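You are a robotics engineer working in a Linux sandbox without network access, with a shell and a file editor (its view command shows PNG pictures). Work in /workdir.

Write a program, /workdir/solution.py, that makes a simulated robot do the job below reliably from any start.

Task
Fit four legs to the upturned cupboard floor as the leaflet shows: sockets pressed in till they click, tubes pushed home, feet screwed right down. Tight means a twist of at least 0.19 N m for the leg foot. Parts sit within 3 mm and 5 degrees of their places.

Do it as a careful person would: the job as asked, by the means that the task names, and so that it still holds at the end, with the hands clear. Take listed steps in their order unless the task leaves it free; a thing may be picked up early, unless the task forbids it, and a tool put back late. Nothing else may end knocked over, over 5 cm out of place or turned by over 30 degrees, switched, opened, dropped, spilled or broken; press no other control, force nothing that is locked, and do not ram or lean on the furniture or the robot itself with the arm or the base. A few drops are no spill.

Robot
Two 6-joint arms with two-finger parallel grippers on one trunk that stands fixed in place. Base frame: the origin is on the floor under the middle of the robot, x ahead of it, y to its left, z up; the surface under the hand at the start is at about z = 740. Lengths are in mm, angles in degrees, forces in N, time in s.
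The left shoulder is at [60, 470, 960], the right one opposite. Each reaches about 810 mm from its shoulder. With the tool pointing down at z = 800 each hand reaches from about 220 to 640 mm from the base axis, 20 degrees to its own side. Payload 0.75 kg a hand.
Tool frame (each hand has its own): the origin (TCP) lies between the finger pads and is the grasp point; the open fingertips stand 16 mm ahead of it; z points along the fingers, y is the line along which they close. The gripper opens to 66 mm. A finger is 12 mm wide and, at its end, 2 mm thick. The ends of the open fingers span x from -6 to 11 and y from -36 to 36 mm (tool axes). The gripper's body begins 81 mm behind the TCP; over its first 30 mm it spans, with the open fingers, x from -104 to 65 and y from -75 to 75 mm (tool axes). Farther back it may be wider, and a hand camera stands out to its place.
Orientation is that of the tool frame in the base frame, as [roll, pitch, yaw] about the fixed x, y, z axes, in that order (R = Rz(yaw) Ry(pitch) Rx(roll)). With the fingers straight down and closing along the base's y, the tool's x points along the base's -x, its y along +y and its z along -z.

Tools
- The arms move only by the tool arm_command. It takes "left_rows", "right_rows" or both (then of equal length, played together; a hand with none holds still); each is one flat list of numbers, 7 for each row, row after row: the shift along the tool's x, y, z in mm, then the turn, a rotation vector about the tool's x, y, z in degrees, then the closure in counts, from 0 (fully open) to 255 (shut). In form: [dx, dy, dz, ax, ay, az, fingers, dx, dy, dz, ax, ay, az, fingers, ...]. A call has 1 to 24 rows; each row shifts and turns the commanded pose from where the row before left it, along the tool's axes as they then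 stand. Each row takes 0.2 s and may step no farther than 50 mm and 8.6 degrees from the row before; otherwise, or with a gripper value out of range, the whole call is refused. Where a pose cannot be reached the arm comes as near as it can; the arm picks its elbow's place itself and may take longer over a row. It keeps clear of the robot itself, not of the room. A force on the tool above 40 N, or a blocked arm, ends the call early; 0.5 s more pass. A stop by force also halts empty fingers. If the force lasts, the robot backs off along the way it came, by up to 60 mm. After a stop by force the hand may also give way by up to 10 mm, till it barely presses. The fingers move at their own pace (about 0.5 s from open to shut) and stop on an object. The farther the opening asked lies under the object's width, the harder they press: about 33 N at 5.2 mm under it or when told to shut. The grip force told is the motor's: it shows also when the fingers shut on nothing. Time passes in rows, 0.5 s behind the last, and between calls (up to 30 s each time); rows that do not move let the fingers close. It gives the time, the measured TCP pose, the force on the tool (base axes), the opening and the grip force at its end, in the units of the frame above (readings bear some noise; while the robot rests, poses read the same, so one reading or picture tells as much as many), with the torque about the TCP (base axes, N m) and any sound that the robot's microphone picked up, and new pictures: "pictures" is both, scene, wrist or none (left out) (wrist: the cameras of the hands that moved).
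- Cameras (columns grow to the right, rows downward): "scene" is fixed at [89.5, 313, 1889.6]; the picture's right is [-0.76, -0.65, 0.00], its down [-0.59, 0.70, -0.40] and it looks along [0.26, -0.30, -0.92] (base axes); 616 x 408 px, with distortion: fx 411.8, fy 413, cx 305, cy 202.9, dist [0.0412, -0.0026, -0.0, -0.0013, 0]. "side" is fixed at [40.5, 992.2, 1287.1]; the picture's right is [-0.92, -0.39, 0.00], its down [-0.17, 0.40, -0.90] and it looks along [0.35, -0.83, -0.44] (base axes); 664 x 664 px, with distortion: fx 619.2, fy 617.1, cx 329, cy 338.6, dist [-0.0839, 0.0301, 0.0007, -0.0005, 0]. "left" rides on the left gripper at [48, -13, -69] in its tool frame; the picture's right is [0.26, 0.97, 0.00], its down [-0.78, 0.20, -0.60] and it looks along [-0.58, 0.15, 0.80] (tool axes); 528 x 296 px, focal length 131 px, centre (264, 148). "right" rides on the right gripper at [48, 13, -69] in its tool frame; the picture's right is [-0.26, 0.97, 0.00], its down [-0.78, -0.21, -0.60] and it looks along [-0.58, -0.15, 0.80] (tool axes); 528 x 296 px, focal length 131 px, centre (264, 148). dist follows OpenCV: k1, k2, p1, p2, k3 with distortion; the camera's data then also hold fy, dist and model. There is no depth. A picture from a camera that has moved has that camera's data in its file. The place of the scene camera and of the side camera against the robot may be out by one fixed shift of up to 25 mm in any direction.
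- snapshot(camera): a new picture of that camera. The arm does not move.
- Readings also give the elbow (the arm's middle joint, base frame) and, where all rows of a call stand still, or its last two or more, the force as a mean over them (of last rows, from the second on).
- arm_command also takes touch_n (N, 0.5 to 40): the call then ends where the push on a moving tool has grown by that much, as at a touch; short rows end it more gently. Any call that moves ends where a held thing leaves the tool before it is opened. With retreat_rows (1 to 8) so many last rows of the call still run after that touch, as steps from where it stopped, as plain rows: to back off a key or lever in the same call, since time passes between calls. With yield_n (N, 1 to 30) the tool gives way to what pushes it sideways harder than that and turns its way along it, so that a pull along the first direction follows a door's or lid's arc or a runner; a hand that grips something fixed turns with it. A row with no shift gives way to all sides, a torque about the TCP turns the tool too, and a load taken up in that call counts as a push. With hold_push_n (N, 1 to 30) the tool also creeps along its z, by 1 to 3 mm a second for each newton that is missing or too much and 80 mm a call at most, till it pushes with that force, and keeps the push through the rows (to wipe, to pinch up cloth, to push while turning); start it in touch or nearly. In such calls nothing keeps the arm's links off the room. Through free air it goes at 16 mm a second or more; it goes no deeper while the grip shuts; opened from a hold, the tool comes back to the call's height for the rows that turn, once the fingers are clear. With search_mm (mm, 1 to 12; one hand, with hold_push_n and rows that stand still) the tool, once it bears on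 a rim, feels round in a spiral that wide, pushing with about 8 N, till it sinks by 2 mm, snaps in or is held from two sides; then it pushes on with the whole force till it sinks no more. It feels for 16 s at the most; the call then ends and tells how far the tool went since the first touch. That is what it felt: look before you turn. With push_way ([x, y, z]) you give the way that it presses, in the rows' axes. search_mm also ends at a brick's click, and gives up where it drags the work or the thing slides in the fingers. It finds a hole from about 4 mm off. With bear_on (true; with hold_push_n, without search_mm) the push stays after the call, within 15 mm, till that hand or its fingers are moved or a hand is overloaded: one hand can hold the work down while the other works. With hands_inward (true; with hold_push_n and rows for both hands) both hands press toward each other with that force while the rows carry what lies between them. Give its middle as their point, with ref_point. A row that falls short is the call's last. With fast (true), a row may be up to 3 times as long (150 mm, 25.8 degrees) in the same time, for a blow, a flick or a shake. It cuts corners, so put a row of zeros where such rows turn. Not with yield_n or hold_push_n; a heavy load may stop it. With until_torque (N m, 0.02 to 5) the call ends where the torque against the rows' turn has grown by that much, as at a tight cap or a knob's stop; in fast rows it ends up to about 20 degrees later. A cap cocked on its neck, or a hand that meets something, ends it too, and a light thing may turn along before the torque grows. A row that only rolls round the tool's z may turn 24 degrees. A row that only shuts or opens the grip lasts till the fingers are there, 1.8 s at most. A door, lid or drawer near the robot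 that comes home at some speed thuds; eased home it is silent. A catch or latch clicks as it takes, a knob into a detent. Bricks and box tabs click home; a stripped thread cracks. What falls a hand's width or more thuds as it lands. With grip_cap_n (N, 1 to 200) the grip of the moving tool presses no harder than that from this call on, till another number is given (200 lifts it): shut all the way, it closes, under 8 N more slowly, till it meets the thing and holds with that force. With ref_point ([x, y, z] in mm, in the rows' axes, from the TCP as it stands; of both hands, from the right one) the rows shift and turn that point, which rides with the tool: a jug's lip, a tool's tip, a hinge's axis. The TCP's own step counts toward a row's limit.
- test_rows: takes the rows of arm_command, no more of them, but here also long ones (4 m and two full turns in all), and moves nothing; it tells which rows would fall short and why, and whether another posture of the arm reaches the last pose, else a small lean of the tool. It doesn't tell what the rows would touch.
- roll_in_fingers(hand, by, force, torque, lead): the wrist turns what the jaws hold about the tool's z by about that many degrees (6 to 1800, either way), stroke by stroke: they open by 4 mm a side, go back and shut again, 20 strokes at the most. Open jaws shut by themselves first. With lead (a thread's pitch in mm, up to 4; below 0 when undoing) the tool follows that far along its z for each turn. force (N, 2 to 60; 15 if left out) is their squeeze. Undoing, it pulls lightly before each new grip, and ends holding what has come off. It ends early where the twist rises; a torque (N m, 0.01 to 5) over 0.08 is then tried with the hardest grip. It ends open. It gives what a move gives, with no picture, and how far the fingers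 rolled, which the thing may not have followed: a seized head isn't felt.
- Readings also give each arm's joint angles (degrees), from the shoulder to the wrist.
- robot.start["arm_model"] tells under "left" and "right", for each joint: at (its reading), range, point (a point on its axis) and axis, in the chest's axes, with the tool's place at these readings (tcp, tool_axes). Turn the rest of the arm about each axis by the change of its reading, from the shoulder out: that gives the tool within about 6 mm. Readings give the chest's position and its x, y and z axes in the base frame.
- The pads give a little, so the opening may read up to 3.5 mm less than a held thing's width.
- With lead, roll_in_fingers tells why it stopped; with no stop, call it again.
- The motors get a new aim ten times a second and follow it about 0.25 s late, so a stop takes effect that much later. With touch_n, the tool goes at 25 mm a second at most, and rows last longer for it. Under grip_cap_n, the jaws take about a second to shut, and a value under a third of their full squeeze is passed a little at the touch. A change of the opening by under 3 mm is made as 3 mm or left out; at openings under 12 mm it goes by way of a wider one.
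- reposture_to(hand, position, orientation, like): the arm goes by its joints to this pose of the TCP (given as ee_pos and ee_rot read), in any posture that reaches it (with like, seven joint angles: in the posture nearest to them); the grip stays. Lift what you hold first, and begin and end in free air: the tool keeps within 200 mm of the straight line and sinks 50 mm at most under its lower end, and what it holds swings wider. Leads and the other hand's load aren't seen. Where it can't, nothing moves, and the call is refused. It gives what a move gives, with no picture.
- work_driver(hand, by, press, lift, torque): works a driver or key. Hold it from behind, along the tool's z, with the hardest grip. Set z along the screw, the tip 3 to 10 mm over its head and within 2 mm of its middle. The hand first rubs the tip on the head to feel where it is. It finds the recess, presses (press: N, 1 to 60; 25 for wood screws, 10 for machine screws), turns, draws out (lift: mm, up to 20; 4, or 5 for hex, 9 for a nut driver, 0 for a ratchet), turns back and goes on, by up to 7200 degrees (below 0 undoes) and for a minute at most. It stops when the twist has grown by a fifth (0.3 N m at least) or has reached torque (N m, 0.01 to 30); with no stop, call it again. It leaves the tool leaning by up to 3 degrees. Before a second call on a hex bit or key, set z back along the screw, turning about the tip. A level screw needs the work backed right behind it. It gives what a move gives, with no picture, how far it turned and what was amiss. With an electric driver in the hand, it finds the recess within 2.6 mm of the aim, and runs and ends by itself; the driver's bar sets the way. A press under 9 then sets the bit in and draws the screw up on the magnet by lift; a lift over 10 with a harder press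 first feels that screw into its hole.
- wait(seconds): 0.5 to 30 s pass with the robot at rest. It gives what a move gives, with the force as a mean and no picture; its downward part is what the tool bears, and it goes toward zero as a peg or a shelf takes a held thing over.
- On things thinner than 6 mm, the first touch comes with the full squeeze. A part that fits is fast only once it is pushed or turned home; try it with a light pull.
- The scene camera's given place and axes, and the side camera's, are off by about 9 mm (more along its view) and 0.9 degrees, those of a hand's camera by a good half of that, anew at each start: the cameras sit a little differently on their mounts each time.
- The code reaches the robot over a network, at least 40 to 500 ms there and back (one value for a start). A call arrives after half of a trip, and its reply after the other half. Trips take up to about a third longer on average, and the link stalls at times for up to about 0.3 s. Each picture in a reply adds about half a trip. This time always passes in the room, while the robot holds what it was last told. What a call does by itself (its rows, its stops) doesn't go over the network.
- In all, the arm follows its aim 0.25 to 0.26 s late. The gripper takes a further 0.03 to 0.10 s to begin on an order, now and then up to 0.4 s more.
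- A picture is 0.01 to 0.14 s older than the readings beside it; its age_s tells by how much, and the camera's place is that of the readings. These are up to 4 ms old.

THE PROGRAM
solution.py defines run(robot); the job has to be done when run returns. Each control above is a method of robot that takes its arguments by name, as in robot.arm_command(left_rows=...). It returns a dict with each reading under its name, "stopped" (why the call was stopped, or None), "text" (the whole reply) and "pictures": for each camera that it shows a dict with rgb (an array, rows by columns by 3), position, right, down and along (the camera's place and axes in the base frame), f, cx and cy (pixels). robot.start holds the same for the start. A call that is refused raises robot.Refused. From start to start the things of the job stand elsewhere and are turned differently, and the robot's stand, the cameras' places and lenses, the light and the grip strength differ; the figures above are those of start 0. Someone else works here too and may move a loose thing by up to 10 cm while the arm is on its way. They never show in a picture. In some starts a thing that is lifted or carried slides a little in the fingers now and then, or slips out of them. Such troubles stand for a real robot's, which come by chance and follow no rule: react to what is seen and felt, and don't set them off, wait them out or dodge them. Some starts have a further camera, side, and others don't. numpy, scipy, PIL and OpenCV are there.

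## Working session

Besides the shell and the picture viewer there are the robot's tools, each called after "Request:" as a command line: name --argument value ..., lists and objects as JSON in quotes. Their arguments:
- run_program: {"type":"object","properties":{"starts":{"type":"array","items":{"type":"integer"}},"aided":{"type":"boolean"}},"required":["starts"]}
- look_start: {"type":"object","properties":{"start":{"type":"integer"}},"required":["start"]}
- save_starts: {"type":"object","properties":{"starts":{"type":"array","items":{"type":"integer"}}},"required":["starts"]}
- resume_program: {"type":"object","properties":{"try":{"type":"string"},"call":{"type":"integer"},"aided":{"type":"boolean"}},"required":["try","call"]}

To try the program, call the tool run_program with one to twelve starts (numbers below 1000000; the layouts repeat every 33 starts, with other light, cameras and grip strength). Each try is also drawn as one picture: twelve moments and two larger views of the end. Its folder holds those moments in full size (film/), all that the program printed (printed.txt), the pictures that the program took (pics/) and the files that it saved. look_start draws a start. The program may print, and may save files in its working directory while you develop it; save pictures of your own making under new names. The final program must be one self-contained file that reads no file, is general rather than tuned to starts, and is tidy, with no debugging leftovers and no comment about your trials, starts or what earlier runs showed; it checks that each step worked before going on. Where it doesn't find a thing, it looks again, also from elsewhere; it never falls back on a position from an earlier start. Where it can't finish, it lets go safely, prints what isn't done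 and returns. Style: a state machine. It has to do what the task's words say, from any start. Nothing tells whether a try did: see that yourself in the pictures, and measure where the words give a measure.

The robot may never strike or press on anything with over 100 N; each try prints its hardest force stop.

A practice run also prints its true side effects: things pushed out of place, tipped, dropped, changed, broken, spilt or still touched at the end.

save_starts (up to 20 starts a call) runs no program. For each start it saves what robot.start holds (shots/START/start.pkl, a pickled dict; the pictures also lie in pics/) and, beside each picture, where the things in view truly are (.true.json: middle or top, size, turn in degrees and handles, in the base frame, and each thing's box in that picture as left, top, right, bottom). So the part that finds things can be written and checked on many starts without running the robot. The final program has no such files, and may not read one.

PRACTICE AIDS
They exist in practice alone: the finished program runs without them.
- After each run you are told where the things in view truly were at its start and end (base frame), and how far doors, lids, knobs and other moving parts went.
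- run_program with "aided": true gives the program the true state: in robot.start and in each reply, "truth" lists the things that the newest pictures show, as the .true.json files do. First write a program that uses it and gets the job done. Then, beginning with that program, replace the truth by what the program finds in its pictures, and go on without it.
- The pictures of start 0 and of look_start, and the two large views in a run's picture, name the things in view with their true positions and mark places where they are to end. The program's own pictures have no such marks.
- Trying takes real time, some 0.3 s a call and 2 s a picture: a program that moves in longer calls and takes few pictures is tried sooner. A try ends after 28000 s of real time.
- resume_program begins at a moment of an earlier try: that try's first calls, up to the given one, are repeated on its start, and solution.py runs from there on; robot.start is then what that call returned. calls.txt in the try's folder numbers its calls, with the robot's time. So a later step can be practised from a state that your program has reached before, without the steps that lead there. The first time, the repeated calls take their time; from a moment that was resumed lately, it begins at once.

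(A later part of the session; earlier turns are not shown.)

```bash
cd /workdir && cat src/i_skills.py
```

```text
# ---------------------------------------------------------------------------------------------
# Skills: looking, picking, placing, fitting, screwing and sliding
# ---------------------------------------------------------------------------------------------

# Poses from which an arm is calibrated: place from the panel's middle (y towards the arm's side),
# height, roll of the hand, lean, and direction of the lean.
CALIBRATION_POSES = [(-20, 80, 990, 0, 0, 0), (-60, 80, 930, -90, 0, 0), (-60, 20, 930, -160, 0, 0),
                     (-80, 130, 930, -40, 25, -70), (0, 80, 930, 0, 25, 0), (-60, 80, 930, 90, 0, 0),
                     (-60, 80, 930, 160, 0, 0), (-80, 150, 930, 40, 25, 70), (-130, 190, 940, 0, -20, 0),
                     (-80, 120, 905, -30, 0, 0)]

# The gap at which a part is lined up over its seat.
HOVER = 7.0

# A foot's thread, the roll of one stroke, and the torque beyond the wrist's friction (N m) that shows it tight.
THREAD_DEPTH, THREAD_TURNS = 12.0, 3
STROKE = 315.0
TIGHT_TORQUE = 0.09
TWIST_OPENING = 41.0
MOST_STROKES = 7


def park(arm, planner=None):
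    goal = backward(arm.shoulder, pose(tool_down(-88 * arm.sign), arm.shoulder + (10, -255 * arm.sign, 100)))
    if np.abs(goal - arm.q).max() > 3:
        arm.travel(planner.route(arm, goal) if planner else [goal])
        arm.anchor()


def calibration_shots(arm, panel):
    shots = []
    for x, y, z, roll, lean, direction in CALIBRATION_POSES:
        place = np.array([*transform(panel, (x, y * arm.sign, 0))[:2], z])
        rotation = tool_down(bearing(arm, place) + direction * arm.sign, lean) @ rot_z((roll + direction) * arm.sign)
        limit = 545 + WRIST_TO_TCP * np.sin(np.radians(lean)) * np.cos(np.radians(direction)) - max(0, z - 930) / 2
        place -= heading(bearing(arm, place)) * max(0.0, distance_from(arm, place) - limit)
        arm.travel([arm.calibration.joints(pose(rotation, place))])
        picture = arm.picture()
        shots.append((arm.q, picture))
    return shots


class Skills:
    """What an arm can do on the table; each skill checks its result and raises Trouble if it fails."""

    def __init__(self, world):
        self.world, self.planner = world, Planner(world)

    def go(self, arm, tool):
        arm.travel(self.planner.route(arm, arm.calibration.joints(tool)))

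    # --- looking -----------------------------------------------------------------------------

    def look_at(self, arm, point, distance=200.0, aside=0.0):
        """A view of a point from above, or None if the arm has no place for it."""
        for lean in (0, 15, 30, 45):
            rotation = from_rotvec(heading(bearing(arm, point)) * aside) @ tool_down(bearing(arm, point), lean)
            tool = backed_off(pose(rotation, point), distance)
            if self.planner.easiest(arm, [[tool]], arm.opening, arm.held):
                self.go(arm, tool)
                return arm.look()
        return None

    def sweep(self, arm, count):
        """Views of all the table that is nearer to this arm than to the other; each count has its own."""
        views = []
        for ring, radius in enumerate((300, 470, 640)):
            for angle in np.arange(-80 - 11 * (count % 3), 60, np.degrees(230 / radius))[::(-1) ** ring]:
                point = np.array([*(arm.shoulder + radius * heading(angle * arm.sign))[:2], LIP_Z])
                if self.world.inside_table(point) > -10 and point[1] * arm.sign > -40:
                    views.append(self.look_at(arm, point))
        return [view for view in views if view]

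    def look_around(self, arm, point):
        """Looks at a place from two sides and notes the loose parts there."""
        point = np.array([*point[:2], LIP_Z])
        views = [view for view in (self.look_at(arm, point, 190.0, aside) for aside in (15, -15)) if view]
        if views:
            self.see_panel(views[-1], point)
            update_parts(views, self.world, point, 160.0)

    def see_panel(self, view, near, load=None, guess=None):
        """The panel as this view shows it, truest at the place near, or None; the world takes it over."""
        busy = view.blocked | view.mask(outline_of(self.world.parts() + ([load] if load else [])), grow=3)
        pivot, believed = np.array([*near[:2], BOARD_Z]), self.world.panel
        starts = [shifted(believed, (x, y, 0)) for x in (0, -10, 10) for y in (0, -10, 10)]
        options = []
        for start in starts + ([] if guess is None else [guess]):
            fit = align([view], lambda v, frame: panel_edges(v, frame, busy), start, pivot,
                        (0.4, 0.4, 2, 8, 8, 2), (7, 5, 3, 2, 2))
            shift = transform(fit.frame @ inverse(believed), pivot) - pivot
            support = panel_support(view, fit.frame, busy)
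            if support > 0.4 and fit.share > 0.6 and abs(shift[2]) < 6:
                options.append((support + fit.share - 0.01 * min(np.linalg.norm(shift), 20), fit.frame))
        if not options:
            return None
        frame = max(options, key=lambda option: option[0])[1]
        self.world.panel = levelled(frame)
        return frame

    def locate_panel(self, arm):
        """Looks for the panel from above, also where it has been moved."""
        believed = self.world.panel
        for aside, towards_arm in ((0, 0), (15, 80), (-15, 160)):
            point = transform(believed, (-30, towards_arm * arm.sign, 0))
            if view := self.look_at(arm, point, 230.0, aside):
                guess = search_panel(view, believed, 180, 18)
                if self.see_panel(view, point, arm.held and arm.load, guess) is not None:
                    return
        raise Trouble("the panel is not in sight")

    def see_load(self, arm, view):
        """Measures how the held part sits between the fingers."""
        tool = arm.tool
        others = outline_of(self.world.parts() + [lip_of(self.world.panel)])
        fit = None
        for slides in ([0], [-5, 5, 10, 16]):
            fits = [align_part([view], Part(arm.held.kind, shifted(arm.load.frame, -UP * slide)), others,
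                               (0.7, 5, 0.7, 4, 0.7, 4), (6, 4, 3, 2, 2), tool[:3, :3]) for slide in slides]
            fit = max(fits + ([fit] if fit else []), key=lambda f: f.share)
            if fit.share > 0.75:
                break
        if fit.share > 0.45:
            arm.held = Part(arm.held.kind, inverse(tool) @ fit.frame)

    def see_seat(self, view, hole, load):
        """Finds a bare hole, or the socket in it, and shifts the panel to agree; tells whether it is in sight."""
        world = self.world
        kind = "socket" if world.legs[hole] else "hole"
        seat = standing(kind, *world.hole(hole, FITTED_Z[kind]))
        others = outline_of(world.parts(but=seat) + [load, lip_of(world.panel)])
        starts = [np.zeros(3)] + [8 * heading(angle) for angle in range(0, 360, 60)]
        fits = [align_part([view], Part(kind, shifted(seat.frame, start)), others, (0.3, 0.3, 0.3, 6, 6, 0.5),
                           (5, 3, 2, 2), floor=BOARD_Z) for start in starts]
        fit = max(fits, key=lambda f: f.found * f.share)
        if fit.found < 24 or fit.share < 0.6:
            return False
        world.panel = shifted(world.panel, (fit.frame[:3, 3] - seat.centre) * (1, 1, 0))
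        return True

    def see_fallen(self, arm, hole, kind):
        """Notes a part that has fallen into the seat for which it was meant."""
        world = self.world
        view = self.look_at(arm, world.hole(hole, FITTED_Z[kind]), 110.0, 15)
        if view is None or self.see_panel(view, world.hole(hole)) is None:
            return
        others = outline_of(world.parts() + [lip_of(world.panel)])
        fits = [align_part([view], standing(kind, *world.hole(hole, FITTED_Z[kind] + height)), others,
                           (2, 2, 2, 2, 2, 4), (4, 3, 2, 2), floor=BOARD_Z) for height in (0, 6, 12)]
        fit = max(fits, key=lambda f: f.share)
        part = Part(kind, fit.frame)
        if fit.found > 15 and fit.share > 0.7 and world.on_seat(part):
            world.loose.append(part)

    def feel_height(self, arm):
        """Touches a bare place with the shut fingers and corrects the arm's height by it."""
        spots, rooms = self.planner.free_spots(standing("tube", 0, 0, 0), True, ())
        radii = distance_from(arm, spots)
        costs = np.abs(radii - 470) + 9 * np.maximum(0, radii - 570) + np.maximum(0, 80 - rooms) - 8 * spots[:, 2]
        spot = spots[np.argmin(costs)]
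        tool = pose(tool_down(bearing(arm, spot)), spot + UP * FINGERTIP_Z)
        arm.open(PUSH_OPENING)
        arm.travel(self.planner.route(arm, within_reach(arm, shifted(tool, UP * 190))))
        self.go(arm, shifted(tool, UP * 22))
        arm.settle(shifted(tool, UP * 12), tolerance=3.0)
        arm.lower(24.0)
        arm.press(11)
        error = arm.tool[2, 3] - tool[2, 3]
        if abs(error) < 7.0:
            arm.calibration = arm.calibration.raised(-error)
        arm.relax()
        arm.advance(UP * 40, 12)
        arm.travel([within_reach(arm, shifted(tool, UP * 190))])
        arm.open()

    # --- picking and placing -----------------------------------------------------------------

    def approach(self, grasp):
        """Goes to a part and looks; gives it, or None if it is not as thought, which the world then knows."""
        arm, world, planned = grasp.arm, self.world, grasp.part
        arm.open(grasp.opening)
        self.go(arm, backed_off(grasp.tool, 55))
        if not world.on_seat(planned):
            update_parts([arm.look()], world, planned.centre, 70.0)
        if world.like(planned) is None:
            self.look_around(arm, planned.centre)
            if world.like(planned):
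                self.go(arm, backed_off(grasp.tool, 55))
        return world.like(planned)

    def grip(self, arm, kind, width):
        arm.shut(width)
        if not -6.0 < arm.opening - width < 2.5:
            raise Trouble(f"the fingers did not close on the {kind} as they should")

    def pick(self, grasp):
        """Picks a part up; False if the grasp has to be planned anew."""
        arm, world, part = grasp.arm, self.world, self.approach(grasp)
        if part is None:
            return False
        tool = motion_between(grasp.part, upright_if_nearly(part)) @ grasp.tool
        way, short = tool[:3, 2], 26.0 if abs(grasp.pitch) > 20 else 23.0
        if self.planner.room([tool, backed_off(tool, short)], grasp.opening, but=part).min() < -1.5:
            return False
        arm.settle(backed_off(tool, short + 4), way, tolerance=2.5)
        fit = align_part([arm.look()], part, outline_of(world.parts(but=part) + [lip_of(world.panel)]),
                         (2, 2, 2, 4, 4, 2), (5, 3, 2, 2), floor=world.floor(part.centre))
        if fit.share < (0.45 if part.kind == "tube" else 0.75):
            arm.advance(-30 * way, 12)
            self.look_around(arm, part.centre)
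            return False
        seen = Part(part.kind, fit.frame)
        tool[:3, 3] = transform(seen.frame, UP * GRIP_AT[part.kind][abs(grasp.pitch) > 90])
        arm.settle(backed_off(tool, short + 2), way, tolerance=1.3)
        if arm.advance_to(tool, way, 9.0) > 5.0:
            raise Trouble(f"the fingers did not get down around the {part.kind}")
        self.grip(arm, part.kind, grasp.width)
        held = seen.moved(inverse(arm.tool))
        centred = about(held.centre, turn_onto(held.axis, held.axis * (1, 0, 1)), (0, -held.centre[1], 0))
        arm.held = held.moved(centred)
        world.loose.remove(part)
        arm.advance(UP * 30, 8)
        return True

    def bring(self, arm, target, gap, tolerance):
        """Brings the held part exactly to a gap above the target."""
        arm.settle(shifted(arm.tool_for(target), UP * gap), tip=arm.tip, tolerance=tolerance)

    def let_go(self, arm, opening, rise=45.0):
        arm.relax()
        arm.open(opening)
        arm.advance(-rise * arm.tool[:3, 2], 10)

    def lower_until_it_rests(self, arm):
        gap = arm.load.points()[:, 2].min() - self.world.floor(arm.load.centre)
        if gap > 20:
            arm.advance(-UP * (gap - 15), 8)
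        arm.lower(min(gap, 20) + 18)

    def set_down(self, arm, target, opening):
        tool = self.planner.placing(arm, arm.held, target, arm.opening + 10)
        if tool is None:
            raise Trouble(f"no posture for setting the {target.kind} down")
        self.go(arm, shifted(tool, UP * 28))
        self.see_load(arm, arm.look())
        self.bring(arm, target, 10.0, 3.0)
        self.lower_until_it_rests(arm)
        self.world.loose.append(arm.load)
        self.let_go(arm, opening)

    def get_clear(self, arm):
        """Takes the load off a hand, lets go of what it does not properly hold, and backs it off."""
        held, arm.held = arm.held, None
        arm.relax()
        arm.rest()
        if held and arm.grips:
            arm.held = held
        else:
            arm.open(min(FULL_OPENING, arm.opening + 16))
        arm.travel([within_reach(arm, shifted(arm.tool, UP * 40) if arm.held else backed_off(arm.tool, 45))])
        arm.anchor()

    # --- fitting -----------------------------------------------------------------------------

    def see_target(self, arm, hole, gap=None):
        """Looks at the held part and its seat, from a gap above it; gives the part as it is to be fitted."""
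        kind = arm.held.kind
        for _ in range(3):
            if gap:
                viewpoint = at_mouth(self.world, hole, kind).moved(pose(None, step_aside(arm, arm.tool, kind)))
                self.bring(arm, viewpoint, gap, 3.0)
            view = arm.look()
            self.see_load(arm, view)
            if self.see_seat(view, hole, arm.load):
                return standing(kind, *self.world.hole(hole, FITTED_Z[kind]))
            self.world.mishaps.append(arm.tool)
            self.locate_panel(arm)
            self.carry_to_seat(arm, hole)
        raise Trouble("the seat is not in plain sight")

    def carry_to_seat(self, arm, hole):
        kind = arm.held.kind
        tool = self.planner.fitting(arm, arm.held, hole, arm.opening + 10)
        if tool is None:
            raise Trouble(f"no posture for fitting the {kind}")
        self.go(arm, arm.calibration.tool(within_reach(arm, shifted(tool, UP * 24 + step_aside(arm, tool, kind)))))

    def fit(self, arm, hole):
        """Lowers the held part into its seat, a little aside at each new try, and pushes it home."""
        kind = arm.held.kind
        push_home = {"socket": self.press_socket, "tube": self.push_tube, "foot": self.start_foot}[kind]
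        self.carry_to_seat(arm, hole)
        self.see_target(arm, hole)
        for nudge in [np.zeros(3)] * 2 + [2.0 * heading(angle) for angle in range(0, 360, 72)]:
            seat = self.see_target(arm, hole, HOVER + 1)
            entry = Part(kind, shifted(seat.frame, nudge + UP * ENTRY[kind]))
            self.bring(arm, entry, HOVER, 1.2)
            arm.advance_to(shifted(arm.tool_for(entry), UP * 1.5), -UP, 4.0, arm.tip, 0.8)
            if kind == "socket":
                arm.sound = None
            for attempt in range(2):
                if attempt:
                    arm.stir(1.1 if kind == "foot" else 1.6)
                arm.lower(arm.load.centre[2] - entry.centre[2] + FREE_WAY[kind] + 4.0)
                inside = arm.load.centre[2] < entry.centre[2] - FREE_WAY[kind] / 2
                if inside:
                    break
            if push_home(arm, seat, inside):
                self.world.legs[hole].append(kind)
                self.keep_clicked(arm)
                self.let_go(arm, min(FULL_OPENING, arm.opening + 21))
                return
            arm.relax()
            arm.advance(UP * (entry.centre[2] + HOVER + 6 - arm.load.centre[2]), 6)
        raise Trouble(f"the {kind} does not go into its seat")

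    def press_socket(self, arm, _seat, inside):
        arm.press(14, 22, 29, 36, until=CLICK)
        for extra in (12, 24) if inside else ():
            if arm.sound != CLICK:
                arm.press(20, 34, until=CLICK)
                arm.shove(extra)
        return arm.sound == CLICK

    def push_tube(self, arm, seat, inside):
        if inside:
            arm.press(15, 28)
        return arm.load.centre[2] < seat.centre[2] + 3.0

    def start_foot(self, arm, seat, inside):
        if inside:
            arm.press(12)
        return arm.load.centre[2] < seat.centre[2] + THREAD_DEPTH + 4.0

    def keep_clicked(self, arm):
        """Presses on the gripped leg if its socket has been levered out."""
        if arm.sound == UNCLICK:
            arm.sound = None
            self.press_socket(arm, None, True)

    # --- screwing ----------------------------------------------------------------------------

    def see_foot(self, arm, hole):
        """Looks down on the foot of a leg, with the board behind it."""
        world = self.world
        arm.open()
        for turn in (0, 60, -60):
            above = world.hole(hole, FITTED_Z["foot"] + THREAD_DEPTH + GRIP_AT["foot"][0] + 26)
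            way = rot_z(turn) @ world.corner_way(hole)
            roll = (bearing(arm, above) - np.degrees(np.arctan2(way[1], way[0]))) % 360 - 180
            tool = pose(tool_down(bearing(arm, above)) @ rot_z(np.clip(roll, -STROKE / 2, STROKE / 2)), above)
            self.go(arm, tool)
            arm.settle(tool, tolerance=3.0)
            view, place = arm.look(), world.hole(hole, FITTED_Z["foot"])
            others = [part for part in world.parts() if np.linalg.norm((part.centre - place)[:2]) > 30]
            fits = [align_part([view], standing("foot", *(place + UP * height)), outline_of(others + [lip_of(world.panel)]),
                               (0.5, 0.5, 0.5, 4, 4, 4), (6, 4, 3, 2, 2)) for height in np.linspace(0, THREAD_DEPTH, 3)]
            fit = max(fits, key=lambda f: f.share)
            if fit.share > 0.6:
                return Part("foot", fit.frame)
            self.locate_panel(arm)
        if not world.strokes[hole]:
            world.legs[hole].remove("foot")
        raise Trouble("the foot is not on its tube")

    def over_foot(self, arm, foot, height):
        """Rolls the hand back for a stroke; gives the tool pose on the foot's axis at a height from its middle."""
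        place = transform(foot.frame, UP * height)
        tool = pose(tool_down(bearing(arm, place)) @ rot_z(-STROKE / 2), place)
        arm.roll(arm.calibration.joints(tool)[5] - arm.q[5])
        return tool

    def screw(self, arm, hole):
        """Turns a foot one stroke down its thread, pressing on it, since the tube is loose in its socket."""
        world = self.world
        tool = self.over_foot(arm, self.see_foot(arm, hole), GRIP_AT["foot"][0])
        arm.settle(backed_off(tool, 26), tolerance=1.2)
        if arm.advance_to(tool, -UP, 9.0, tolerance=1.0) > 4.0:
            raise Trouble("the fingers did not get down around the foot")
        self.grip(arm, "foot", grip_width("foot", GRIP_AT["foot"][0]))
        arm.press(18)
        before = arm.tool[2, 3]
        arm.roll(STROKE)
        world.strokes[hole] += 1
        if before - arm.tool[2, 3] < 2.3 and world.strokes[hole] * STROKE > THREAD_TURNS * 360:
            world.seated.add(hole)
        self.keep_clicked(arm)
        self.let_go(arm, FULL_OPENING, 36.0)

    def tighten(self, arm, hole):
        """Twists a foot that is down by the fingertips on its top, which can press harder than a grip holds."""
        world, foot = self.world, self.see_foot(arm, hole)
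        world.seated.remove(hole)
        if foot.centre[2] > FITTED_Z["foot"] + THREAD_DEPTH / 2:
            return
        tool = self.over_foot(arm, foot, SHAPES["foot"][-1, 2] + FINGERTIP_Z)
        arm.open(TWIST_OPENING)
        arm.settle(backed_off(tool, 11), tolerance=1.0)
        arm.advance_to(backed_off(tool, 3), -UP, 4.0, tolerance=0.8)
        arm.lower(12.0)
        for _ in range(2):
            arm.press(20, 30)
            arm.roll(20)
            arm.twist()
        arm.press(15)
        if arm.twist(until_torque=TIGHT_TORQUE):
            world.tight.add(hole)
        self.let_go(arm, TWIST_OPENING, 20.0)

    # --- sliding the panel -------------------------------------------------------------------

    def slide_panel(self, push):
        """Puts the shut fingers behind an edge of the panel and pushes it."""
        arm, world, before = push.arm, self.world, self.world.panel
        arm.open(PUSH_OPENING)
        self.go(arm, shifted(push.start, UP * 35))
        arm.settle(shifted(push.start, UP * 18), tolerance=2.0)
        if arm.advance_to(push.start, -UP, 9.0, tolerance=3.0) > 7.0:
            raise Trouble("the fingers did not get down behind the panel")
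        riding_up = np.tan(np.radians(max(0.0, push.slope - 20)))
        arm.drag(push.end[:3, 3], 6.0 * (unit(push.way) - UP * riding_up))
        world.panel = shifted(before, push.way)
        arm.relax()
        arm.advance(UP * 35 - unit(push.way) * 8, 10)
        self.locate_panel(arm)
        if (world.panel - before)[:3, 3] @ unit(push.way) < 0.5 * np.linalg.norm(push.way) - 4:
            raise Trouble("the panel does not slide")
```

```bash
cd /workdir && cat src/j_job.py
```

```text
# ---------------------------------------------------------------------------------------------
# The state machine
# ---------------------------------------------------------------------------------------------

MOST_STEPS = 260
MOST_TROUBLES = 24


class State(enum.Enum):
    PREPARE = enum.auto()
    SURVEY = enum.auto()
    CHOOSE = enum.auto()
    SLIDE = enum.auto()
    PICK = enum.auto()
    SET_DOWN = enum.auto()
    FIT = enum.auto()
    SCREW = enum.auto()
    TIGHTEN = enum.auto()
    RECOVER = enum.auto()
    FINISH = enum.auto()
    DONE = enum.auto()


class Job:
    """Each state is a method that does one step and gives the next state."""

    def __init__(self, robot):
        self.robot = robot
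        self.arms = [Arm(robot, "left"), Arm(robot, "right")]
        self.world = self.skills = self.planner = self.home = None
        self.grasp = self.hole = self.target = self.panel_goal = None
        self.troubles, self.levelled = [], []
        self.steps = self.surveys = self.slides = 0

    def run(self, state=State.PREPARE):
        while state is not State.DONE:
            state = self.step(state)

    def step(self, state):
        self.steps += 1
        if self.steps > MOST_STEPS or len(self.troubles) > MOST_TROUBLES:
            state = State.FINISH
        try:
            return getattr(self, state.name.lower())()
        except (Trouble, self.robot.Refused) as trouble:
            self.troubles.append(trouble)
            if self.world:
                self.world.mishaps.append(self.arm.tool)
            return State.RECOVER

    def take_over(self, arm):
        """Readies an arm for a step; the other one is parked."""
        if arm is not self.arm:
            park(self.arm, self.planner)
            self.arm = arm
        arm.anchor()

    def prepare(self):
        """Finds the panel, calibrates both arms on it and maps the table."""
        for arm in self.arms:
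            arm.anchor()
            park(arm)
        picture = self.robot.snapshot(camera="scene")["pictures"]["scene"]
        scene = View(picture, camera_pose(picture))
        fit = find_panel(scene)
        if fit.share < 0.5:
            raise Trouble("the panel is not in sight")
        panel, spread = levelled(fit.frame), (25, 25, 2)
        for arm in self.arms:
            shots = calibration_shots(arm, panel)
            park(arm)
            arm.calibration, panel, agreeing = calibrate(arm.calibration, shots, panel, spread)
            if agreeing < 6:
                raise Trouble(f"the {arm.side} arm's pictures of the panel do not agree")
            spread = (2, 2, 0.3)
        scene.camera = panel @ inverse(fit.frame) @ scene.camera
        self.home, self.world = panel, map_table(scene, panel)
        self.world.loose = find_parts([scene], self.world, panel[:3, 3], 750.0)
        self.skills = Skills(self.world)
        self.planner = self.skills.planner
        return State.SURVEY

    def survey(self):
        """Looks over the whole table with both hands."""
        views = []
        for arm in sorted(self.arms, key=lambda a: a is not self.arm):
            self.take_over(arm)
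            if arm not in self.levelled:
                self.levelled.append(arm)
                self.skills.feel_height(arm)
            views += self.skills.sweep(arm, self.surveys)
        self.surveys += 1
        self.world.loose = find_parts(views, self.world, self.world.panel[:3, 3], 750.0)
        return State.CHOOSE

    def places(self, panel):
        """The holes that are next in turn, each with an arm that reaches it on a panel in this pose."""
        tasks = self.world.tasks()
        return [(hole, arm) for kind, hole in tasks for arm in self.arms
                if kind == tasks[0][0] and workable(self.world, panel, hole, kind, arm)]

    def choose(self):
        """Decides on the next step."""
        world, tasks = self.world, self.world.tasks()
        if not tasks:
            self.panel_goal = self.home
            return State.SLIDE if np.linalg.norm((world.panel - self.home)[:3, 3]) > 28 else State.FINISH
        kind, places = tasks[0][0], self.places(world.panel)
        for hole, arm in sorted(places, key=lambda place: distance_from(place[1], world.hole(place[0]))):
            if kind in world.legs[hole]:
                self.take_over(arm)
                self.hole = hole
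                return State.TIGHTEN if hole in world.seated else State.SCREW
        holes = {hole for k, hole in tasks if k == kind}
        if holes != {hole for hole, _ in places}:
            self.panel_goal = best_panel_pose(world, self.home, tasks, self.arms)
            then = {hole for hole, _ in self.places(self.panel_goal)}
            if (then == holes and self.slides < 5) or (then and not places):
                return State.SLIDE
        if not places:
            raise Trouble("the panel cannot be brought within reach")
        parts = [upright_if_nearly(part) for part in world.loose if part.kind == kind]
        if not parts:
            raise Trouble(f"no loose {kind} is in sight")
        workers = [arm for arm in self.arms if any(arm is worker for _, worker in places)]
        direct = [(grasp.cost + np.linalg.norm(part.centre - world.hole(hole)) / 200, grasp, hole)
                  for part in parts for grasp in self.planner.grasps(part, workers, [0])
                  for hole, arm in places if arm is grasp.arm]
        for _, grasp, hole in sorted(direct, key=lambda option: option[0]):
            if self.planner.without(grasp.part).fitting(grasp.arm, grasp.held, hole, grasp.width + 12) is not None:
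                self.grasp, self.hole, self.target = grasp, hole, None
                return State.PICK
        for _, grasp, hole in direct:
            if plan := self.planner.making_room(world.hole(hole), self.arms, but=grasp.part):
                return self.move_part(plan, "")
        parts.sort(key=lambda part: min(distance_from(arm, part.centre) for arm in self.arms))
        return self.move_part(self.planner.bringing(parts, workers, self.arms), f"no {kind} can be reached")

    def move_part(self, plan, complaint):
        if plan is None:
            raise Trouble(complaint)
        self.grasp, self.target = plan
        return State.PICK

    def slide(self):
        """Clears the panel's way, part by part, and then slides the panel."""
        world, goal = self.world, self.panel_goal
        swept = [footprint(pose(goal[:3, :3], place)) for place in np.linspace(world.panel[:3, 3], goal[:3, 3], 6)]
        for part in world.loose:
            low = part.points() * (1, 1, 0) + UP * (TABLE_Z + 5)
            if min(box.distance(low).min() for box in swept[1:]) < 9:
                plan = self.planner.clearing(part, self.arms, on_panel=False, keep_clear=swept)
                return self.move_part(plan, f"a {part.kind} is in the panel's way")
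        self.skills.locate_panel(self.arm)
        pushes = [push for arm in self.arms if (push := self.planner.pushing(arm, goal))]
        if not pushes:
            raise Trouble("no posture for sliding the panel")
        push = min(pushes, key=lambda option: option.cost + (option.arm is not self.arm))
        self.take_over(push.arm)
        self.slides += 1
        self.skills.slide_panel(push)
        return State.CHOOSE

    def pick(self):
        self.take_over(self.grasp.arm)
        if not self.skills.pick(self.grasp):
            self.world.mishaps.append(self.grasp.tool)
            return State.SURVEY if self.world.missing() else State.CHOOSE
        return State.FIT if self.target is None else State.SET_DOWN

    def set_down(self):
        self.skills.set_down(self.arm, self.target, self.grasp.opening)
        return State.CHOOSE

    def fit(self):
        self.skills.fit(self.arm, self.hole)
        self.slides = 0
        return State.CHOOSE

    def screw(self):
        self.skills.screw(self.arm, self.hole)
        return State.CHOOSE

    def tighten(self):
        self.skills.tighten(self.arm, self.hole)
        if self.hole not in self.world.tight and self.world.strokes[self.hole] >= MOST_STROKES:
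            print(f"Not sure: the foot of leg {self.hole + 1} may not be tight")
            self.world.tight.add(self.hole)
        return State.CHOOSE

    def recover(self):
        """Backs the hand off, finds the panel and the parts again, and puts down what the hand holds."""
        if self.world is None:
            return State.PREPARE
        arm, world, place = self.arm, self.world, self.arm.tool[:3, 3]
        self.skills.get_clear(arm)
        self.skills.locate_panel(arm)
        if arm.held:
            held = replace(self.grasp, part=arm.load, tool=arm.tool)
            plan = self.planner.staging([held], [arm]) or self.planner.staging([held], [arm], tilt=LYING[arm.held.kind])
            if plan is None:
                raise Trouble(f"there is no place for the {arm.held.kind}")
            self.target = plan[1]
            return State.SET_DOWN
        if world.missing() and self.grasp and self.target is None and self.grasp.part.kind not in world.legs[self.hole]:
            self.skills.see_fallen(arm, self.hole, self.grasp.part.kind)
        if not any(map(world.on_seat, world.loose)):
            self.skills.look_around(arm, place)
        return State.SURVEY if world.missing() else State.CHOOSE

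    def finish(self):
        """Lets go, parks the arms and tells what is not done."""
        for arm in self.arms if self.world else ():
            with contextlib.suppress(Trouble, self.robot.Refused):
                if arm.held:
                    self.skills.lower_until_it_rests(arm)
                    self.skills.let_go(arm, FULL_OPENING)
            with contextlib.suppress(Trouble, self.robot.Refused):
                park(arm, self.planner)
        tasks = self.world.tasks() if self.world else [(kind, hole) for kind in KINDS for hole in range(len(HOLES))]
        if tasks:
            print("Not done:", ", ".join(f"{kind} of leg {hole + 1}" for kind, hole in tasks))
            print("Last trouble:", self.troubles[-1] if self.troubles else "too many steps")
        return State.DONE


def run(robot):
    Job(robot).run()
```

```bash
cd /workdir && cat src/c_view.py src/d_parts.py
```

```text
# ---------------------------------------------------------------------------------------------
# Pictures
# ---------------------------------------------------------------------------------------------

RED, YELLOW = 0, 1

# A blurred edge is steepest this many pixels towards its darker side.
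BLUR_BIAS = 0.3


def camera_pose(picture):
    """The camera's pose as the robot gives it."""
    left, _, right = np.linalg.svd(np.array([picture[k] for k in ("right", "down", "along")], float).T)
    return pose(left @ right, picture["position"])


def yellowness(rgb, bright):
    """A measure that is higher on the board than on the table, the floor or the table's orange rim."""
    warm, yellow = np.log(rgb[..., 0] / rgb[..., 1]), np.log(rgb[..., 1] / rgb[..., 2])
    orange = np.maximum(warm - np.median(warm[bright]) - 0.05, 0)
    background = np.percentile(yellow[bright & (orange == 0)], 85) - 0.16
    weight = np.minimum(orange / 0.25, 1) ** 2
    return (1 - weight) * (yellow - 1.5 * orange) + weight * background


class View:
    """A picture without distortion, with the pose of its camera and its colour cues."""

    def __init__(self, picture, camera):
        self.camera = camera
        self.focal = np.array([picture["f"], picture.get("fy", picture["f"])])
        self.centre = np.array([picture["cx"], picture["cy"]]) - 0.5
        rgb = np.asarray(picture["rgb"], np.float32)
        self.size = rgb.shape[:2]
        self.blocked = np.zeros(self.size, np.uint8)
        if picture.get("dist") is not None:
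            matrix = np.array([[self.focal[0], 0, self.centre[0]], [0, self.focal[1], self.centre[1]], [0, 0, 1]])
            lens = np.array(picture["dist"], float)
            rgb = cv2.undistort(rgb, matrix, lens)
            self.blocked[cv2.undistort(np.ones(self.size, np.float32), matrix, lens) < 0.99] = 1
        self.rgb = cv2.GaussianBlur(rgb, (0, 0), 0.6) + 4.0
        self.log = np.log(self.rgb + 4.0)
        red = self.rgb[..., 0] / np.percentile(self.rgb[..., 0], 85)
        self.channels = [red, 3.0 * yellowness(self.rgb, red > 0.7)]

    @property
    def eye(self):
        return self.camera[:3, 3]

    def local(self, points):
        return (np.asarray(points, float) - self.eye) @ self.camera[:3, :3]

    def project(self, points):
        """Pixels of points; those behind the camera fall far outside the picture."""
        local = self.local(points)
        pixels = local[..., :2] / np.maximum(local[..., 2:], 1.0) * self.focal + self.centre
        return np.where(local[..., 2:] > 1.0, pixels, -1e4)

    def rays(self, pixels):
        flat = (pixels - self.centre) / self.focal
        return np.concatenate([flat, np.ones_like(flat[..., :1])], -1) @ self.camera[:3, :3].T

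    def sample(self, image, pixels, outside=np.nan):
        return map_coordinates(image, [pixels[..., 1], pixels[..., 0]], order=1, cval=outside, output=float)

    def cues(self, edges, pixels):
        """For each outline point, the values of its own channel at the pixels given for it."""
        values = np.zeros(pixels.shape[:-1])
        for index, image in enumerate(self.channels):
            values[edges.channel == index] = self.sample(image, pixels[edges.channel == index])
        return values

    def paint(self, mask, corners, value=1):
        """Fills the outline of a convex solid, as far as it lies in front of the camera."""
        local = self.local(corners)
        front, back = local[local[:, 2] > 3.0], local[local[:, 2] <= 3.0]
        if not len(front):
            return mask
        if len(back):
            a, b = np.repeat(front, len(back), 0), np.tile(back, (len(front), 1))
            front = np.vstack([front, a + (b - a) * ((a[:, 2] - 3.0) / (a[:, 2] - b[:, 2]))[:, None]])
        pixels = front[:, :2] / front[:, 2:] * self.focal + self.centre
        cv2.fillConvexPoly(mask, cv2.convexHull(np.round(pixels * 8).astype(np.int32)), value, cv2.LINE_8, 3)
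        return mask

    def mask(self, solids, grow=0):
        """Where the solids are in the picture, grown by some pixels."""
        mask = np.zeros(self.size, np.uint8)
        for corners in solids:
            self.paint(mask, corners)
        return cv2.dilate(mask, np.ones((2 * grow + 1,) * 2, np.uint8)) if grow else mask

    def block_hand(self, tool, opening, margin):
        solids = [finger_corners(opening, side, margin) for side in (-1, 1)] + [RAIL]
        self.blocked |= self.mask([transform(tool, corners) for corners in solids], grow=1)

    def from_above(self, image, grid):
        """An image laid over a grid of points; nan where the camera does not see them."""
        pixels = self.project(grid)
        seen = self.sample(self.blocked, pixels, 1.0) == 0
        return np.where(seen, self.sample(image, pixels), np.nan)


def level_grid(frame, x_range, y_range, step):
    """Points of a frame's xy plane; x runs along the first axis."""
    x, y = np.meshgrid(np.arange(*x_range, step), np.arange(*y_range, step), indexing="ij")
    return transform(frame, np.stack([x, y, np.zeros_like(x)], -1))


def best_match(layers, grid, template, angles, allowed=None):
    """Where and how turned a template (a function of x and y that gives weights) fits best."""
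    step = np.linalg.norm(grid[1, 0] - grid[0, 0])
    offsets = level_grid(pose(), (-300, 300 + step / 2), (-300, 300 + step / 2), step)
    layers = [np.nan_to_num(layer).astype(np.float32) for layer in layers]
    best = (-np.inf, None, None)
    for angle in angles:
        local = offsets @ rot_z(angle)
        score = sum(cv2.filter2D(layer, -1, weights.astype(np.float32), borderType=cv2.BORDER_CONSTANT)
                    for layer, weights in zip(layers, template(local[..., 0], local[..., 1])))
        if allowed is not None:
            score = np.where(allowed, score, -np.inf)
        index = np.unravel_index(np.argmax(score), score.shape)
        if score[index] > best[0]:
            best = (score[index], grid[index], angle)
    return best[0] * step ** 2, best[1], best[2]


# ---------------------------------------------------------------------------------------------
# Fitting models to the edges in pictures
# ---------------------------------------------------------------------------------------------

@dataclass
class Edges:
    """Points of a model's outline; across each normal the picture's channel should rise."""
    points: np.ndarray
    normals: np.ndarray
    channel: np.ndarray

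    @staticmethod
    def along(view, points, tangents, uphill, channel, busy):
        """Keeps those of the points that are in plain sight; uphill is a direction in the picture."""
        pixels = view.project(points)
        direction = view.project(points + 0.1 * tangents) - pixels
        normals = unit(np.stack([-direction[:, 1], direction[:, 0]], -1))
        normals *= np.sign(np.sum(normals * uphill, -1, keepdims=True))
        keep = (view.sample(busy, pixels, 1.0) == 0) & (np.abs(normals).sum(-1) > 0)
        return Edges(points[keep], normals[keep], np.full(keep.sum(), channel))

    @staticmethod
    def join(pieces):
        return Edges(*(np.concatenate(column) for column in
                       zip(*((e.points, e.normals, e.channel) for e in pieces))))

    def only(self, keep):
        return Edges(self.points[keep], self.normals[keep], self.channel[keep])


@dataclass
class Fit:
    """A fitted pose, the share of the outline that the pictures confirm, and its information."""
    frame: np.ndarray
    found: int
    share: float
    information: np.ndarray


def find_steps(view, edges, reach):
    """For each outline point the pixel of the clearest rise within reach, and whether there is one."""
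    pixels = view.project(edges.points)
    offsets = np.arange(-reach - 1.5, reach + 1.51, 0.5)
    lines = pixels[:, None] + edges.normals[:, None] * offsets[None, :, None]
    values = view.cues(edges, lines)
    rise = np.nan_to_num(values[:, 4:] - values[:, :-4], nan=-1.0)
    offsets = offsets[2:-2]
    peak = np.argmax(rise * (1 - 0.4 * (offsets / (reach + 1)) ** 2), axis=1)
    inner = np.clip(peak, 1, len(offsets) - 2)
    rows = np.arange(len(peak))
    before, top, after = (rise[rows, inner + k] for k in (-1, 0, 1))
    shift = offsets[inner] + np.clip(0.25 * (before - after) / np.minimum(before - 2 * top + after, -1e-6), -0.5, 0.5)
    return pixels + edges.normals * (shift[:, None] + BLUR_BIAS), (peak == inner) & (top > 0.06)


def align(views, outline, frame, pivot, spread, reaches, axes=np.eye(3)):
    """Moves a model until its outline lies on the pictures' edges.

    outline(view, frame) gives the model's Edges. The model may turn about the pivot and shift by
    about spread (degrees about, then mm along the axes).
    """
    scale = np.kron(np.eye(2), axes.T) / np.asarray(spread, float)[:, None]
    prior = scale.T @ scale
    twist = np.zeros(6)
    errors, expected, information = np.zeros(0), 0, np.zeros((6, 6))
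    for reach in reaches:
        motion = about(pivot, from_rotvec(twist[:3]), twist[3:])
        slopes, errors, expected = [np.zeros((0, 6))], [np.zeros(0)], 0
        for view in views:
            edges = outline(view, motion @ frame)
            if not len(edges.points):
                continue
            expected += len(edges.points)
            steps, found = find_steps(view, edges, reach)
            edges, steps = edges.only(found), steps[found]
            local = view.local(edges.points)
            across = edges.normals * view.focal / local[:, 2:]
            pull = np.c_[across, -np.sum(across * local[:, :2], 1) / local[:, 2]] @ view.camera[:3, :3].T
            slopes.append(np.c_[np.radians(np.cross(edges.points - pivot - twist[3:], pull)), pull])
            errors.append(np.sum((steps - view.project(edges.points)) * edges.normals, 1))
        slopes, errors = np.vstack(slopes), np.concatenate(errors)
        change = np.zeros(6)
        for width in np.array([0.6, 0.4, 0.25, 0.2, 0.2]) * max(reach, 2.5):
            weights = 1 / (1 + ((errors - slopes @ change) / width) ** 2)
            information = (slopes.T * weights) @ slopes
            change = np.linalg.solve(information + prior, (slopes.T * weights) @ errors - prior @ twist)
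        twist = twist + change
        errors = errors - slopes @ change
    found = int(np.sum(np.abs(errors) < 1.0))
    return Fit(about(pivot, from_rotvec(twist[:3]), twist[3:]) @ frame, found, found / max(expected, 1), information)


# ---------------------------------------------------------------------------------------------
# The panel
# ---------------------------------------------------------------------------------------------

def panel_edges(view, panel, busy):
    """The edges of the board, the lip and the holes, as this camera sees them."""
    eye = transform(inverse(panel), view.eye)
    low, top = TABLE_Z - BOARD_Z, LIP_Z - BOARD_Z
    (x, y), lip = BOARD_HALF, -BOARD_HALF[1] - LIP_WIDTH
    lines = [((-x, -y + 12), (-x, y - 3), low if eye[0] < -x else 0, (1, 0), YELLOW),
             ((x, -y + 12), (x, y - 3), low if eye[0] > x else 0, (-1, 0), YELLOW),
             ((-x + 3, y), (x - 3, y), low if eye[1] > y else 0, (0, -1), YELLOW),
             ((-x + 8, -y), (x - 8, -y), 0 if eye[1] > -y else top, (0, 1), RED)]
    if eye[1] - lip < 0.7 * eye[2]:
        lines.append(((-x + 8, lip), (x - 8, lip), low if eye[1] < lip else top, (0, -1), RED))
    curves = []
    for start, end, z, uphill, channel in lines:
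        points = np.linspace((*start, z), (*end, z), int(np.linalg.norm(np.subtract(end, start)) / 4))
        curves.append((points, unit(points[1] - points[0]), np.array([*uphill, 0.0]), channel))
    ring = np.array([heading(a) for a in range(0, 360, 30)])
    curves += [((*hole, 0) + HOLE_RADIUS * ring, np.cross(UP, ring), ring, RED) for hole in HOLES]
    pieces = []
    for points, tangents, uphill, channel in curves:
        world = transform(panel, points)
        uphill = view.project(transform(panel, points + 0.1 * uphill)) - view.project(world)
        pieces.append(Edges.along(view, world, tangents @ panel[:3, :3].T, uphill, channel, busy))
    return Edges.join(pieces)


def panel_support(view, panel, busy):
    """How well a view confirms the panel's place (0 to 1), in the direction in which it does so least."""
    edges = panel_edges(view, panel, busy)
    pixels = view.project(edges.points)
    inner, outer = (view.cues(edges, pixels + side * 2.5 * edges.normals) for side in (1, -1))
    found = inner - outer > 0.14
    weights = [np.sum((view.project(edges.points + way) - pixels) * edges.normals, 1) ** 2 for way in panel[:3, :2].T]
    return min(weight[found].sum() / (weight.sum() + 1.0) for weight in weights)


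def panel_template(x, y):
    def within(margin):
        return (np.abs(x) < BOARD_HALF[0] + margin) & (np.abs(y) < BOARD_HALF[1] + margin)
    lip = (np.abs(x) < BOARD_HALF[0]) & (np.abs(y + BOARD_HALF[1] + LIP_WIDTH / 2) < LIP_WIDTH / 2)
    return [1.0 * within(0) + 1.0 * (within(0) & ~within(-30)) - 2.0 * (within(32) & ~within(0)), 2.0 * lip]


def search_panel(view, guess, reach, turn):
    """Finds the panel roughly, by its yellow board and its blue lip, near a guessed pose."""
    grid = level_grid(guess, (-reach - 170, reach + 170), (-reach - 250, reach + 250), 5.0)
    red, green, blue = (view.from_above(view.log[..., k], grid) for k in range(3))
    if np.isfinite(red).sum() < 500:
        return guess
    bright = red > np.nanpercentile(red, 80) - 0.45
    yellow = green - blue
    split = np.mean(np.percentile(yellow[bright], [20, 90]))
    board = np.where(bright & (red - green < 0.35), np.clip((yellow - split) / 0.05, -1, 1), 0.0)
    lip = ~bright & (blue - red > np.median((blue - red)[bright]) + 0.35)
    allowed = np.linalg.norm(grid - guess[:3, 3], axis=-1) <= reach
    _, middle, angle = best_match([board, lip], grid, panel_template, np.arange(-turn, turn + 0.1, 3.0), allowed)
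    return pose(guess[:3, :3] @ rot_z(angle), middle)


def align_panel(view, guess, doubt, tight=1.0):
    """Fits the panel in a hand camera's picture, trying start points up to doubt mm from the guess."""
    def outline(v, frame):
        return panel_edges(v, frame, v.blocked)

    pivot = np.array([*view.eye[:2], BOARD_Z])
    spread = np.array([4, 4, 4, 15, 15, 10])
    steps = np.arange(-doubt, doubt + 1, 20)
    fits = [align([view], outline, shifted(guess, (x, y, 0)), pivot, spread * tight, (8, 6, 4, 3))
            for x in steps for y in steps]
    best = max(fits, key=lambda fit: fit.found * fit.share)
    return align([view], outline, best.frame, pivot, spread, (3, 2, 2))


# ---------------------------------------------------------------------------------------------
# The parts
# ---------------------------------------------------------------------------------------------

CIRCLE = np.array([heading(a) for a in np.arange(0, 360, 7.5)])


@dataclass(eq=False)
class Part:
    """A socket, tube or foot; its frame's z runs along its axis, upward when it is fitted."""
    kind: str
    frame: np.ndarray

    @property
    def centre(self):
        return self.frame[:3, 3]

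    @property
    def axis(self):
        return self.frame[:3, 2]

    @property
    def tilt(self):
        return angle_between(self.axis, UP)

    def moved(self, motion):
        return Part(self.kind, motion @ self.frame)

    def solids(self, margin=0.0):
        """For each of its cylinders, points around both ends."""
        return [transform(self.frame, np.vstack([CIRCLE[::2] * (radius + margin) + UP * z
                                                 for z in (low - margin, high + margin)]))
                for radius, low, high in SHAPES[self.kind]]

    def points(self):
        return np.vstack(self.solids())

    def distance(self, points):
        """How far points are from the part's surface; negative inside."""
        local = transform(inverse(self.frame), points)
        radius, low, high = SHAPES[self.kind].T
        sideways = np.hypot(local[..., 0], local[..., 1])[..., None] - radius
        lengthways = np.maximum(low - local[..., 2:], local[..., 2:] - high)
        outside = np.hypot(np.maximum(sideways, 0), np.maximum(lengthways, 0))
        return np.min(outside + np.minimum(np.maximum(sideways, lengthways), 0), axis=-1)

    def covers(self, view, pixels):
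        """Whether the rays of these pixels meet the part."""
        origin = transform(inverse(self.frame), view.eye)
        rays = view.rays(pixels) @ self.frame[:3, :3]
        radius, low, high = SHAPES[self.kind].T
        flat = np.sum(rays[:, :2] ** 2, 1, keepdims=True) + 1e-12
        nearest = -(rays[:, :2] @ origin[:2])[:, None] / flat
        square = nearest ** 2 - (origin[:2] @ origin[:2] - radius ** 2) / flat
        half = np.sqrt(np.maximum(square, 0))
        ends = (np.stack([low, high])[:, None] - origin[2]) / (rays[:, 2:] + 1e-12)
        return np.any(np.maximum(nearest - half, ends.min(0)) < np.minimum(nearest + half, ends.max(0)), axis=1)

    def edges(self, view, busy):
        """The part's outline against a lighter background."""
        eye = transform(inverse(self.frame), view.eye)
        away, towards = np.hypot(eye[0], eye[1]), np.degrees(np.arctan2(eye[1], eye[0]))
        points, tangents, middles = [], [], []
        for radius, low, high in SHAPES[self.kind]:
            count = len(points)
            for z in (low, high):
                points.append(CIRCLE * radius + UP * z)
                tangents.append(np.cross(UP, CIRCLE))
            if away > radius:
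                heights = np.arange(low + 1.5, high, 3.0)[:, None] * UP
                for side in (-1, 1):
                    points.append(radius * heading(towards + side * np.degrees(np.arccos(radius / away))) + heights)
                    tangents.append(np.tile(UP, (len(heights), 1)))
            middles += [np.tile(UP * (low + high) / 2, (len(p), 1)) for p in points[count:]]
        points, middles = (transform(self.frame, np.vstack(p)) for p in (points, middles))
        edges = Edges.along(view, points, np.vstack(tangents) @ self.frame[:3, :3].T,
                            view.project(points) - view.project(middles), RED, busy)
        pixels = view.project(edges.points)
        return edges.only(~self.covers(view, pixels + 0.4 * edges.normals)
                          & ~self.covers(view, pixels + 2.0 * edges.normals))


def standing(kind, x, y, z):
    return Part(kind, pose(None, (x, y, z)))


def resting(kind, tilt, direction, place):
    """A part that is tilted towards a direction and has its lowest point at the place's height."""
    part = Part(kind, pose(rot_z(direction) @ rot_y(tilt)))
    return Part(kind, shifted(part.frame, place - UP * part.points()[:, 2].min()))


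def motion_between(old, new):
    """The least motion that takes one pose of a part to another."""
    return about(old.centre, turn_onto(old.axis, new.axis), new.centre - old.centre)


def outline_of(things):
    return [solid for thing in things for solid in thing.solids()]


def align_part(views, part, others, spread, reaches, axes=np.eye(3), floor=-np.inf):
    """Fits a part's outline, leaving out what is sunk in a floor or has other dark things by it."""
    busy = {id(view): view.blocked | view.mask(others, grow=3) for view in views}

    def outline(view, frame):
        edges = Part(part.kind, frame).edges(view, busy[id(view)])
        return edges.only(edges.points[:, 2] > floor - 3)

    return align(views, outline, part.frame, part.centre, spread, reaches, axes)


# ---------------------------------------------------------------------------------------------
# What is known of the table and the things on it
# ---------------------------------------------------------------------------------------------

@dataclass(eq=False)
class Box:
    """A block between two corners in a frame."""
    frame: np.ndarray
    low: np.ndarray
    high: np.ndarray

    def solids(self, margin=0.0):
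        return [transform(self.frame, box_corners(np.subtract(self.low, margin), np.add(self.high, margin)))]

    def distance(self, points):
        local = transform(inverse(self.frame), points)
        beyond = np.maximum(self.low - local, local - self.high)
        return np.linalg.norm(np.maximum(beyond, 0), axis=-1) + np.minimum(beyond.max(-1), 0)

    def lies_under(self, points, margin=0.0):
        local = transform(inverse(self.frame), points)
        return np.maximum(self.low - local, local - self.high)[..., :2].max(-1) < margin


ROBOT_DECK = Box(pose(), (-250, -650, 700), (174, 650, 835))


def board_of(panel):
    return Box(panel, (*-BOARD_HALF, TABLE_Z - BOARD_Z), (*BOARD_HALF, 0.0))


def lip_of(panel):
    x, y = BOARD_HALF
    return Box(panel, (-x, -y - LIP_WIDTH, TABLE_Z - BOARD_Z), (x, -y, LIP_Z - BOARD_Z))


@dataclass
class World:
    """The panel's pose, the table's outline, the fixed things, and the loose and fitted parts.

    strokes counts the turns given to each foot, seated and tight hold the legs whose feet have got
    so far, and mishaps the tool poses at which something went wrong.
    """
    panel: np.ndarray
    table: np.ndarray
    racks: list = field(default_factory=list)
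    leaflets: list = field(default_factory=list)
    loose: list = field(default_factory=list)
    legs: list = field(default_factory=lambda: [[] for _ in HOLES])
    strokes: collections.Counter = field(default_factory=collections.Counter)
    seated: set = field(default_factory=set)
    tight: set = field(default_factory=set)
    mishaps: list = field(default_factory=list)

    def hole(self, index, z=BOARD_Z):
        return transform(self.panel, (*HOLES[index], z - BOARD_Z))

    def corner_way(self, index):
        """The direction from a hole to its corner of the panel."""
        return self.panel[:3, :3] @ unit((*np.sign(HOLES[index]), 0.0))

    def on_seat(self, part):
        """Whether a loose part stands in or on a seat."""
        return part.tilt < 15 and any(np.linalg.norm((part.centre - self.hole(k))[:2]) < 7 for k in range(len(HOLES)))

    def like(self, part):
        """The loose part that is about where and as this one is, or None."""
        for other in self.loose:
            if (other.kind == part.kind and np.linalg.norm(other.centre - part.centre) < 12
                    and angle_between(other.axis, part.axis) < 12):
                return other
        return None

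    def missing(self):
        """How many parts are not accounted for."""
        counts = collections.Counter(part.kind for part in self.parts())
        return sum(max(0, len(HOLES) - counts[kind]) for kind in KINDS)

    def tasks(self):
        """What is still to be done, as (kind, hole), in the order of the leaflet."""
        return [(kind, hole) for kind in KINDS for hole, leg in enumerate(self.legs)
                if kind not in leg or (kind == "foot" and hole not in self.tight)]

    def fitted(self):
        return [standing(kind, *self.hole(index, FITTED_Z[kind]))
                for index, leg in enumerate(self.legs) for kind in leg]

    def blocks(self):
        return [board_of(self.panel), lip_of(self.panel), ROBOT_DECK] + self.racks + self.leaflets

    def parts(self, but=None):
        """All parts, but for the one that is at the place of the given part."""
        return [part for part in self.fitted() + self.loose if not (but and np.linalg.norm(part.centre - but.centre) < 15)]

    def inside_table(self, points):
        """How far points are inside the table's outline."""
        along = unit(np.roll(self.table, -1, 0) - self.table)
        inward = np.cross(UP, along)
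        return np.min(np.asarray(points) @ inward.T - np.sum(inward * self.table, 1), axis=-1)

    def floor(self, point):
        """The height of the surface under a point."""
        if board_of(self.panel).lies_under(point):
            return BOARD_Z
        return RACK_Z if any(rack.lies_under(point) for rack in self.racks) else TABLE_Z
```

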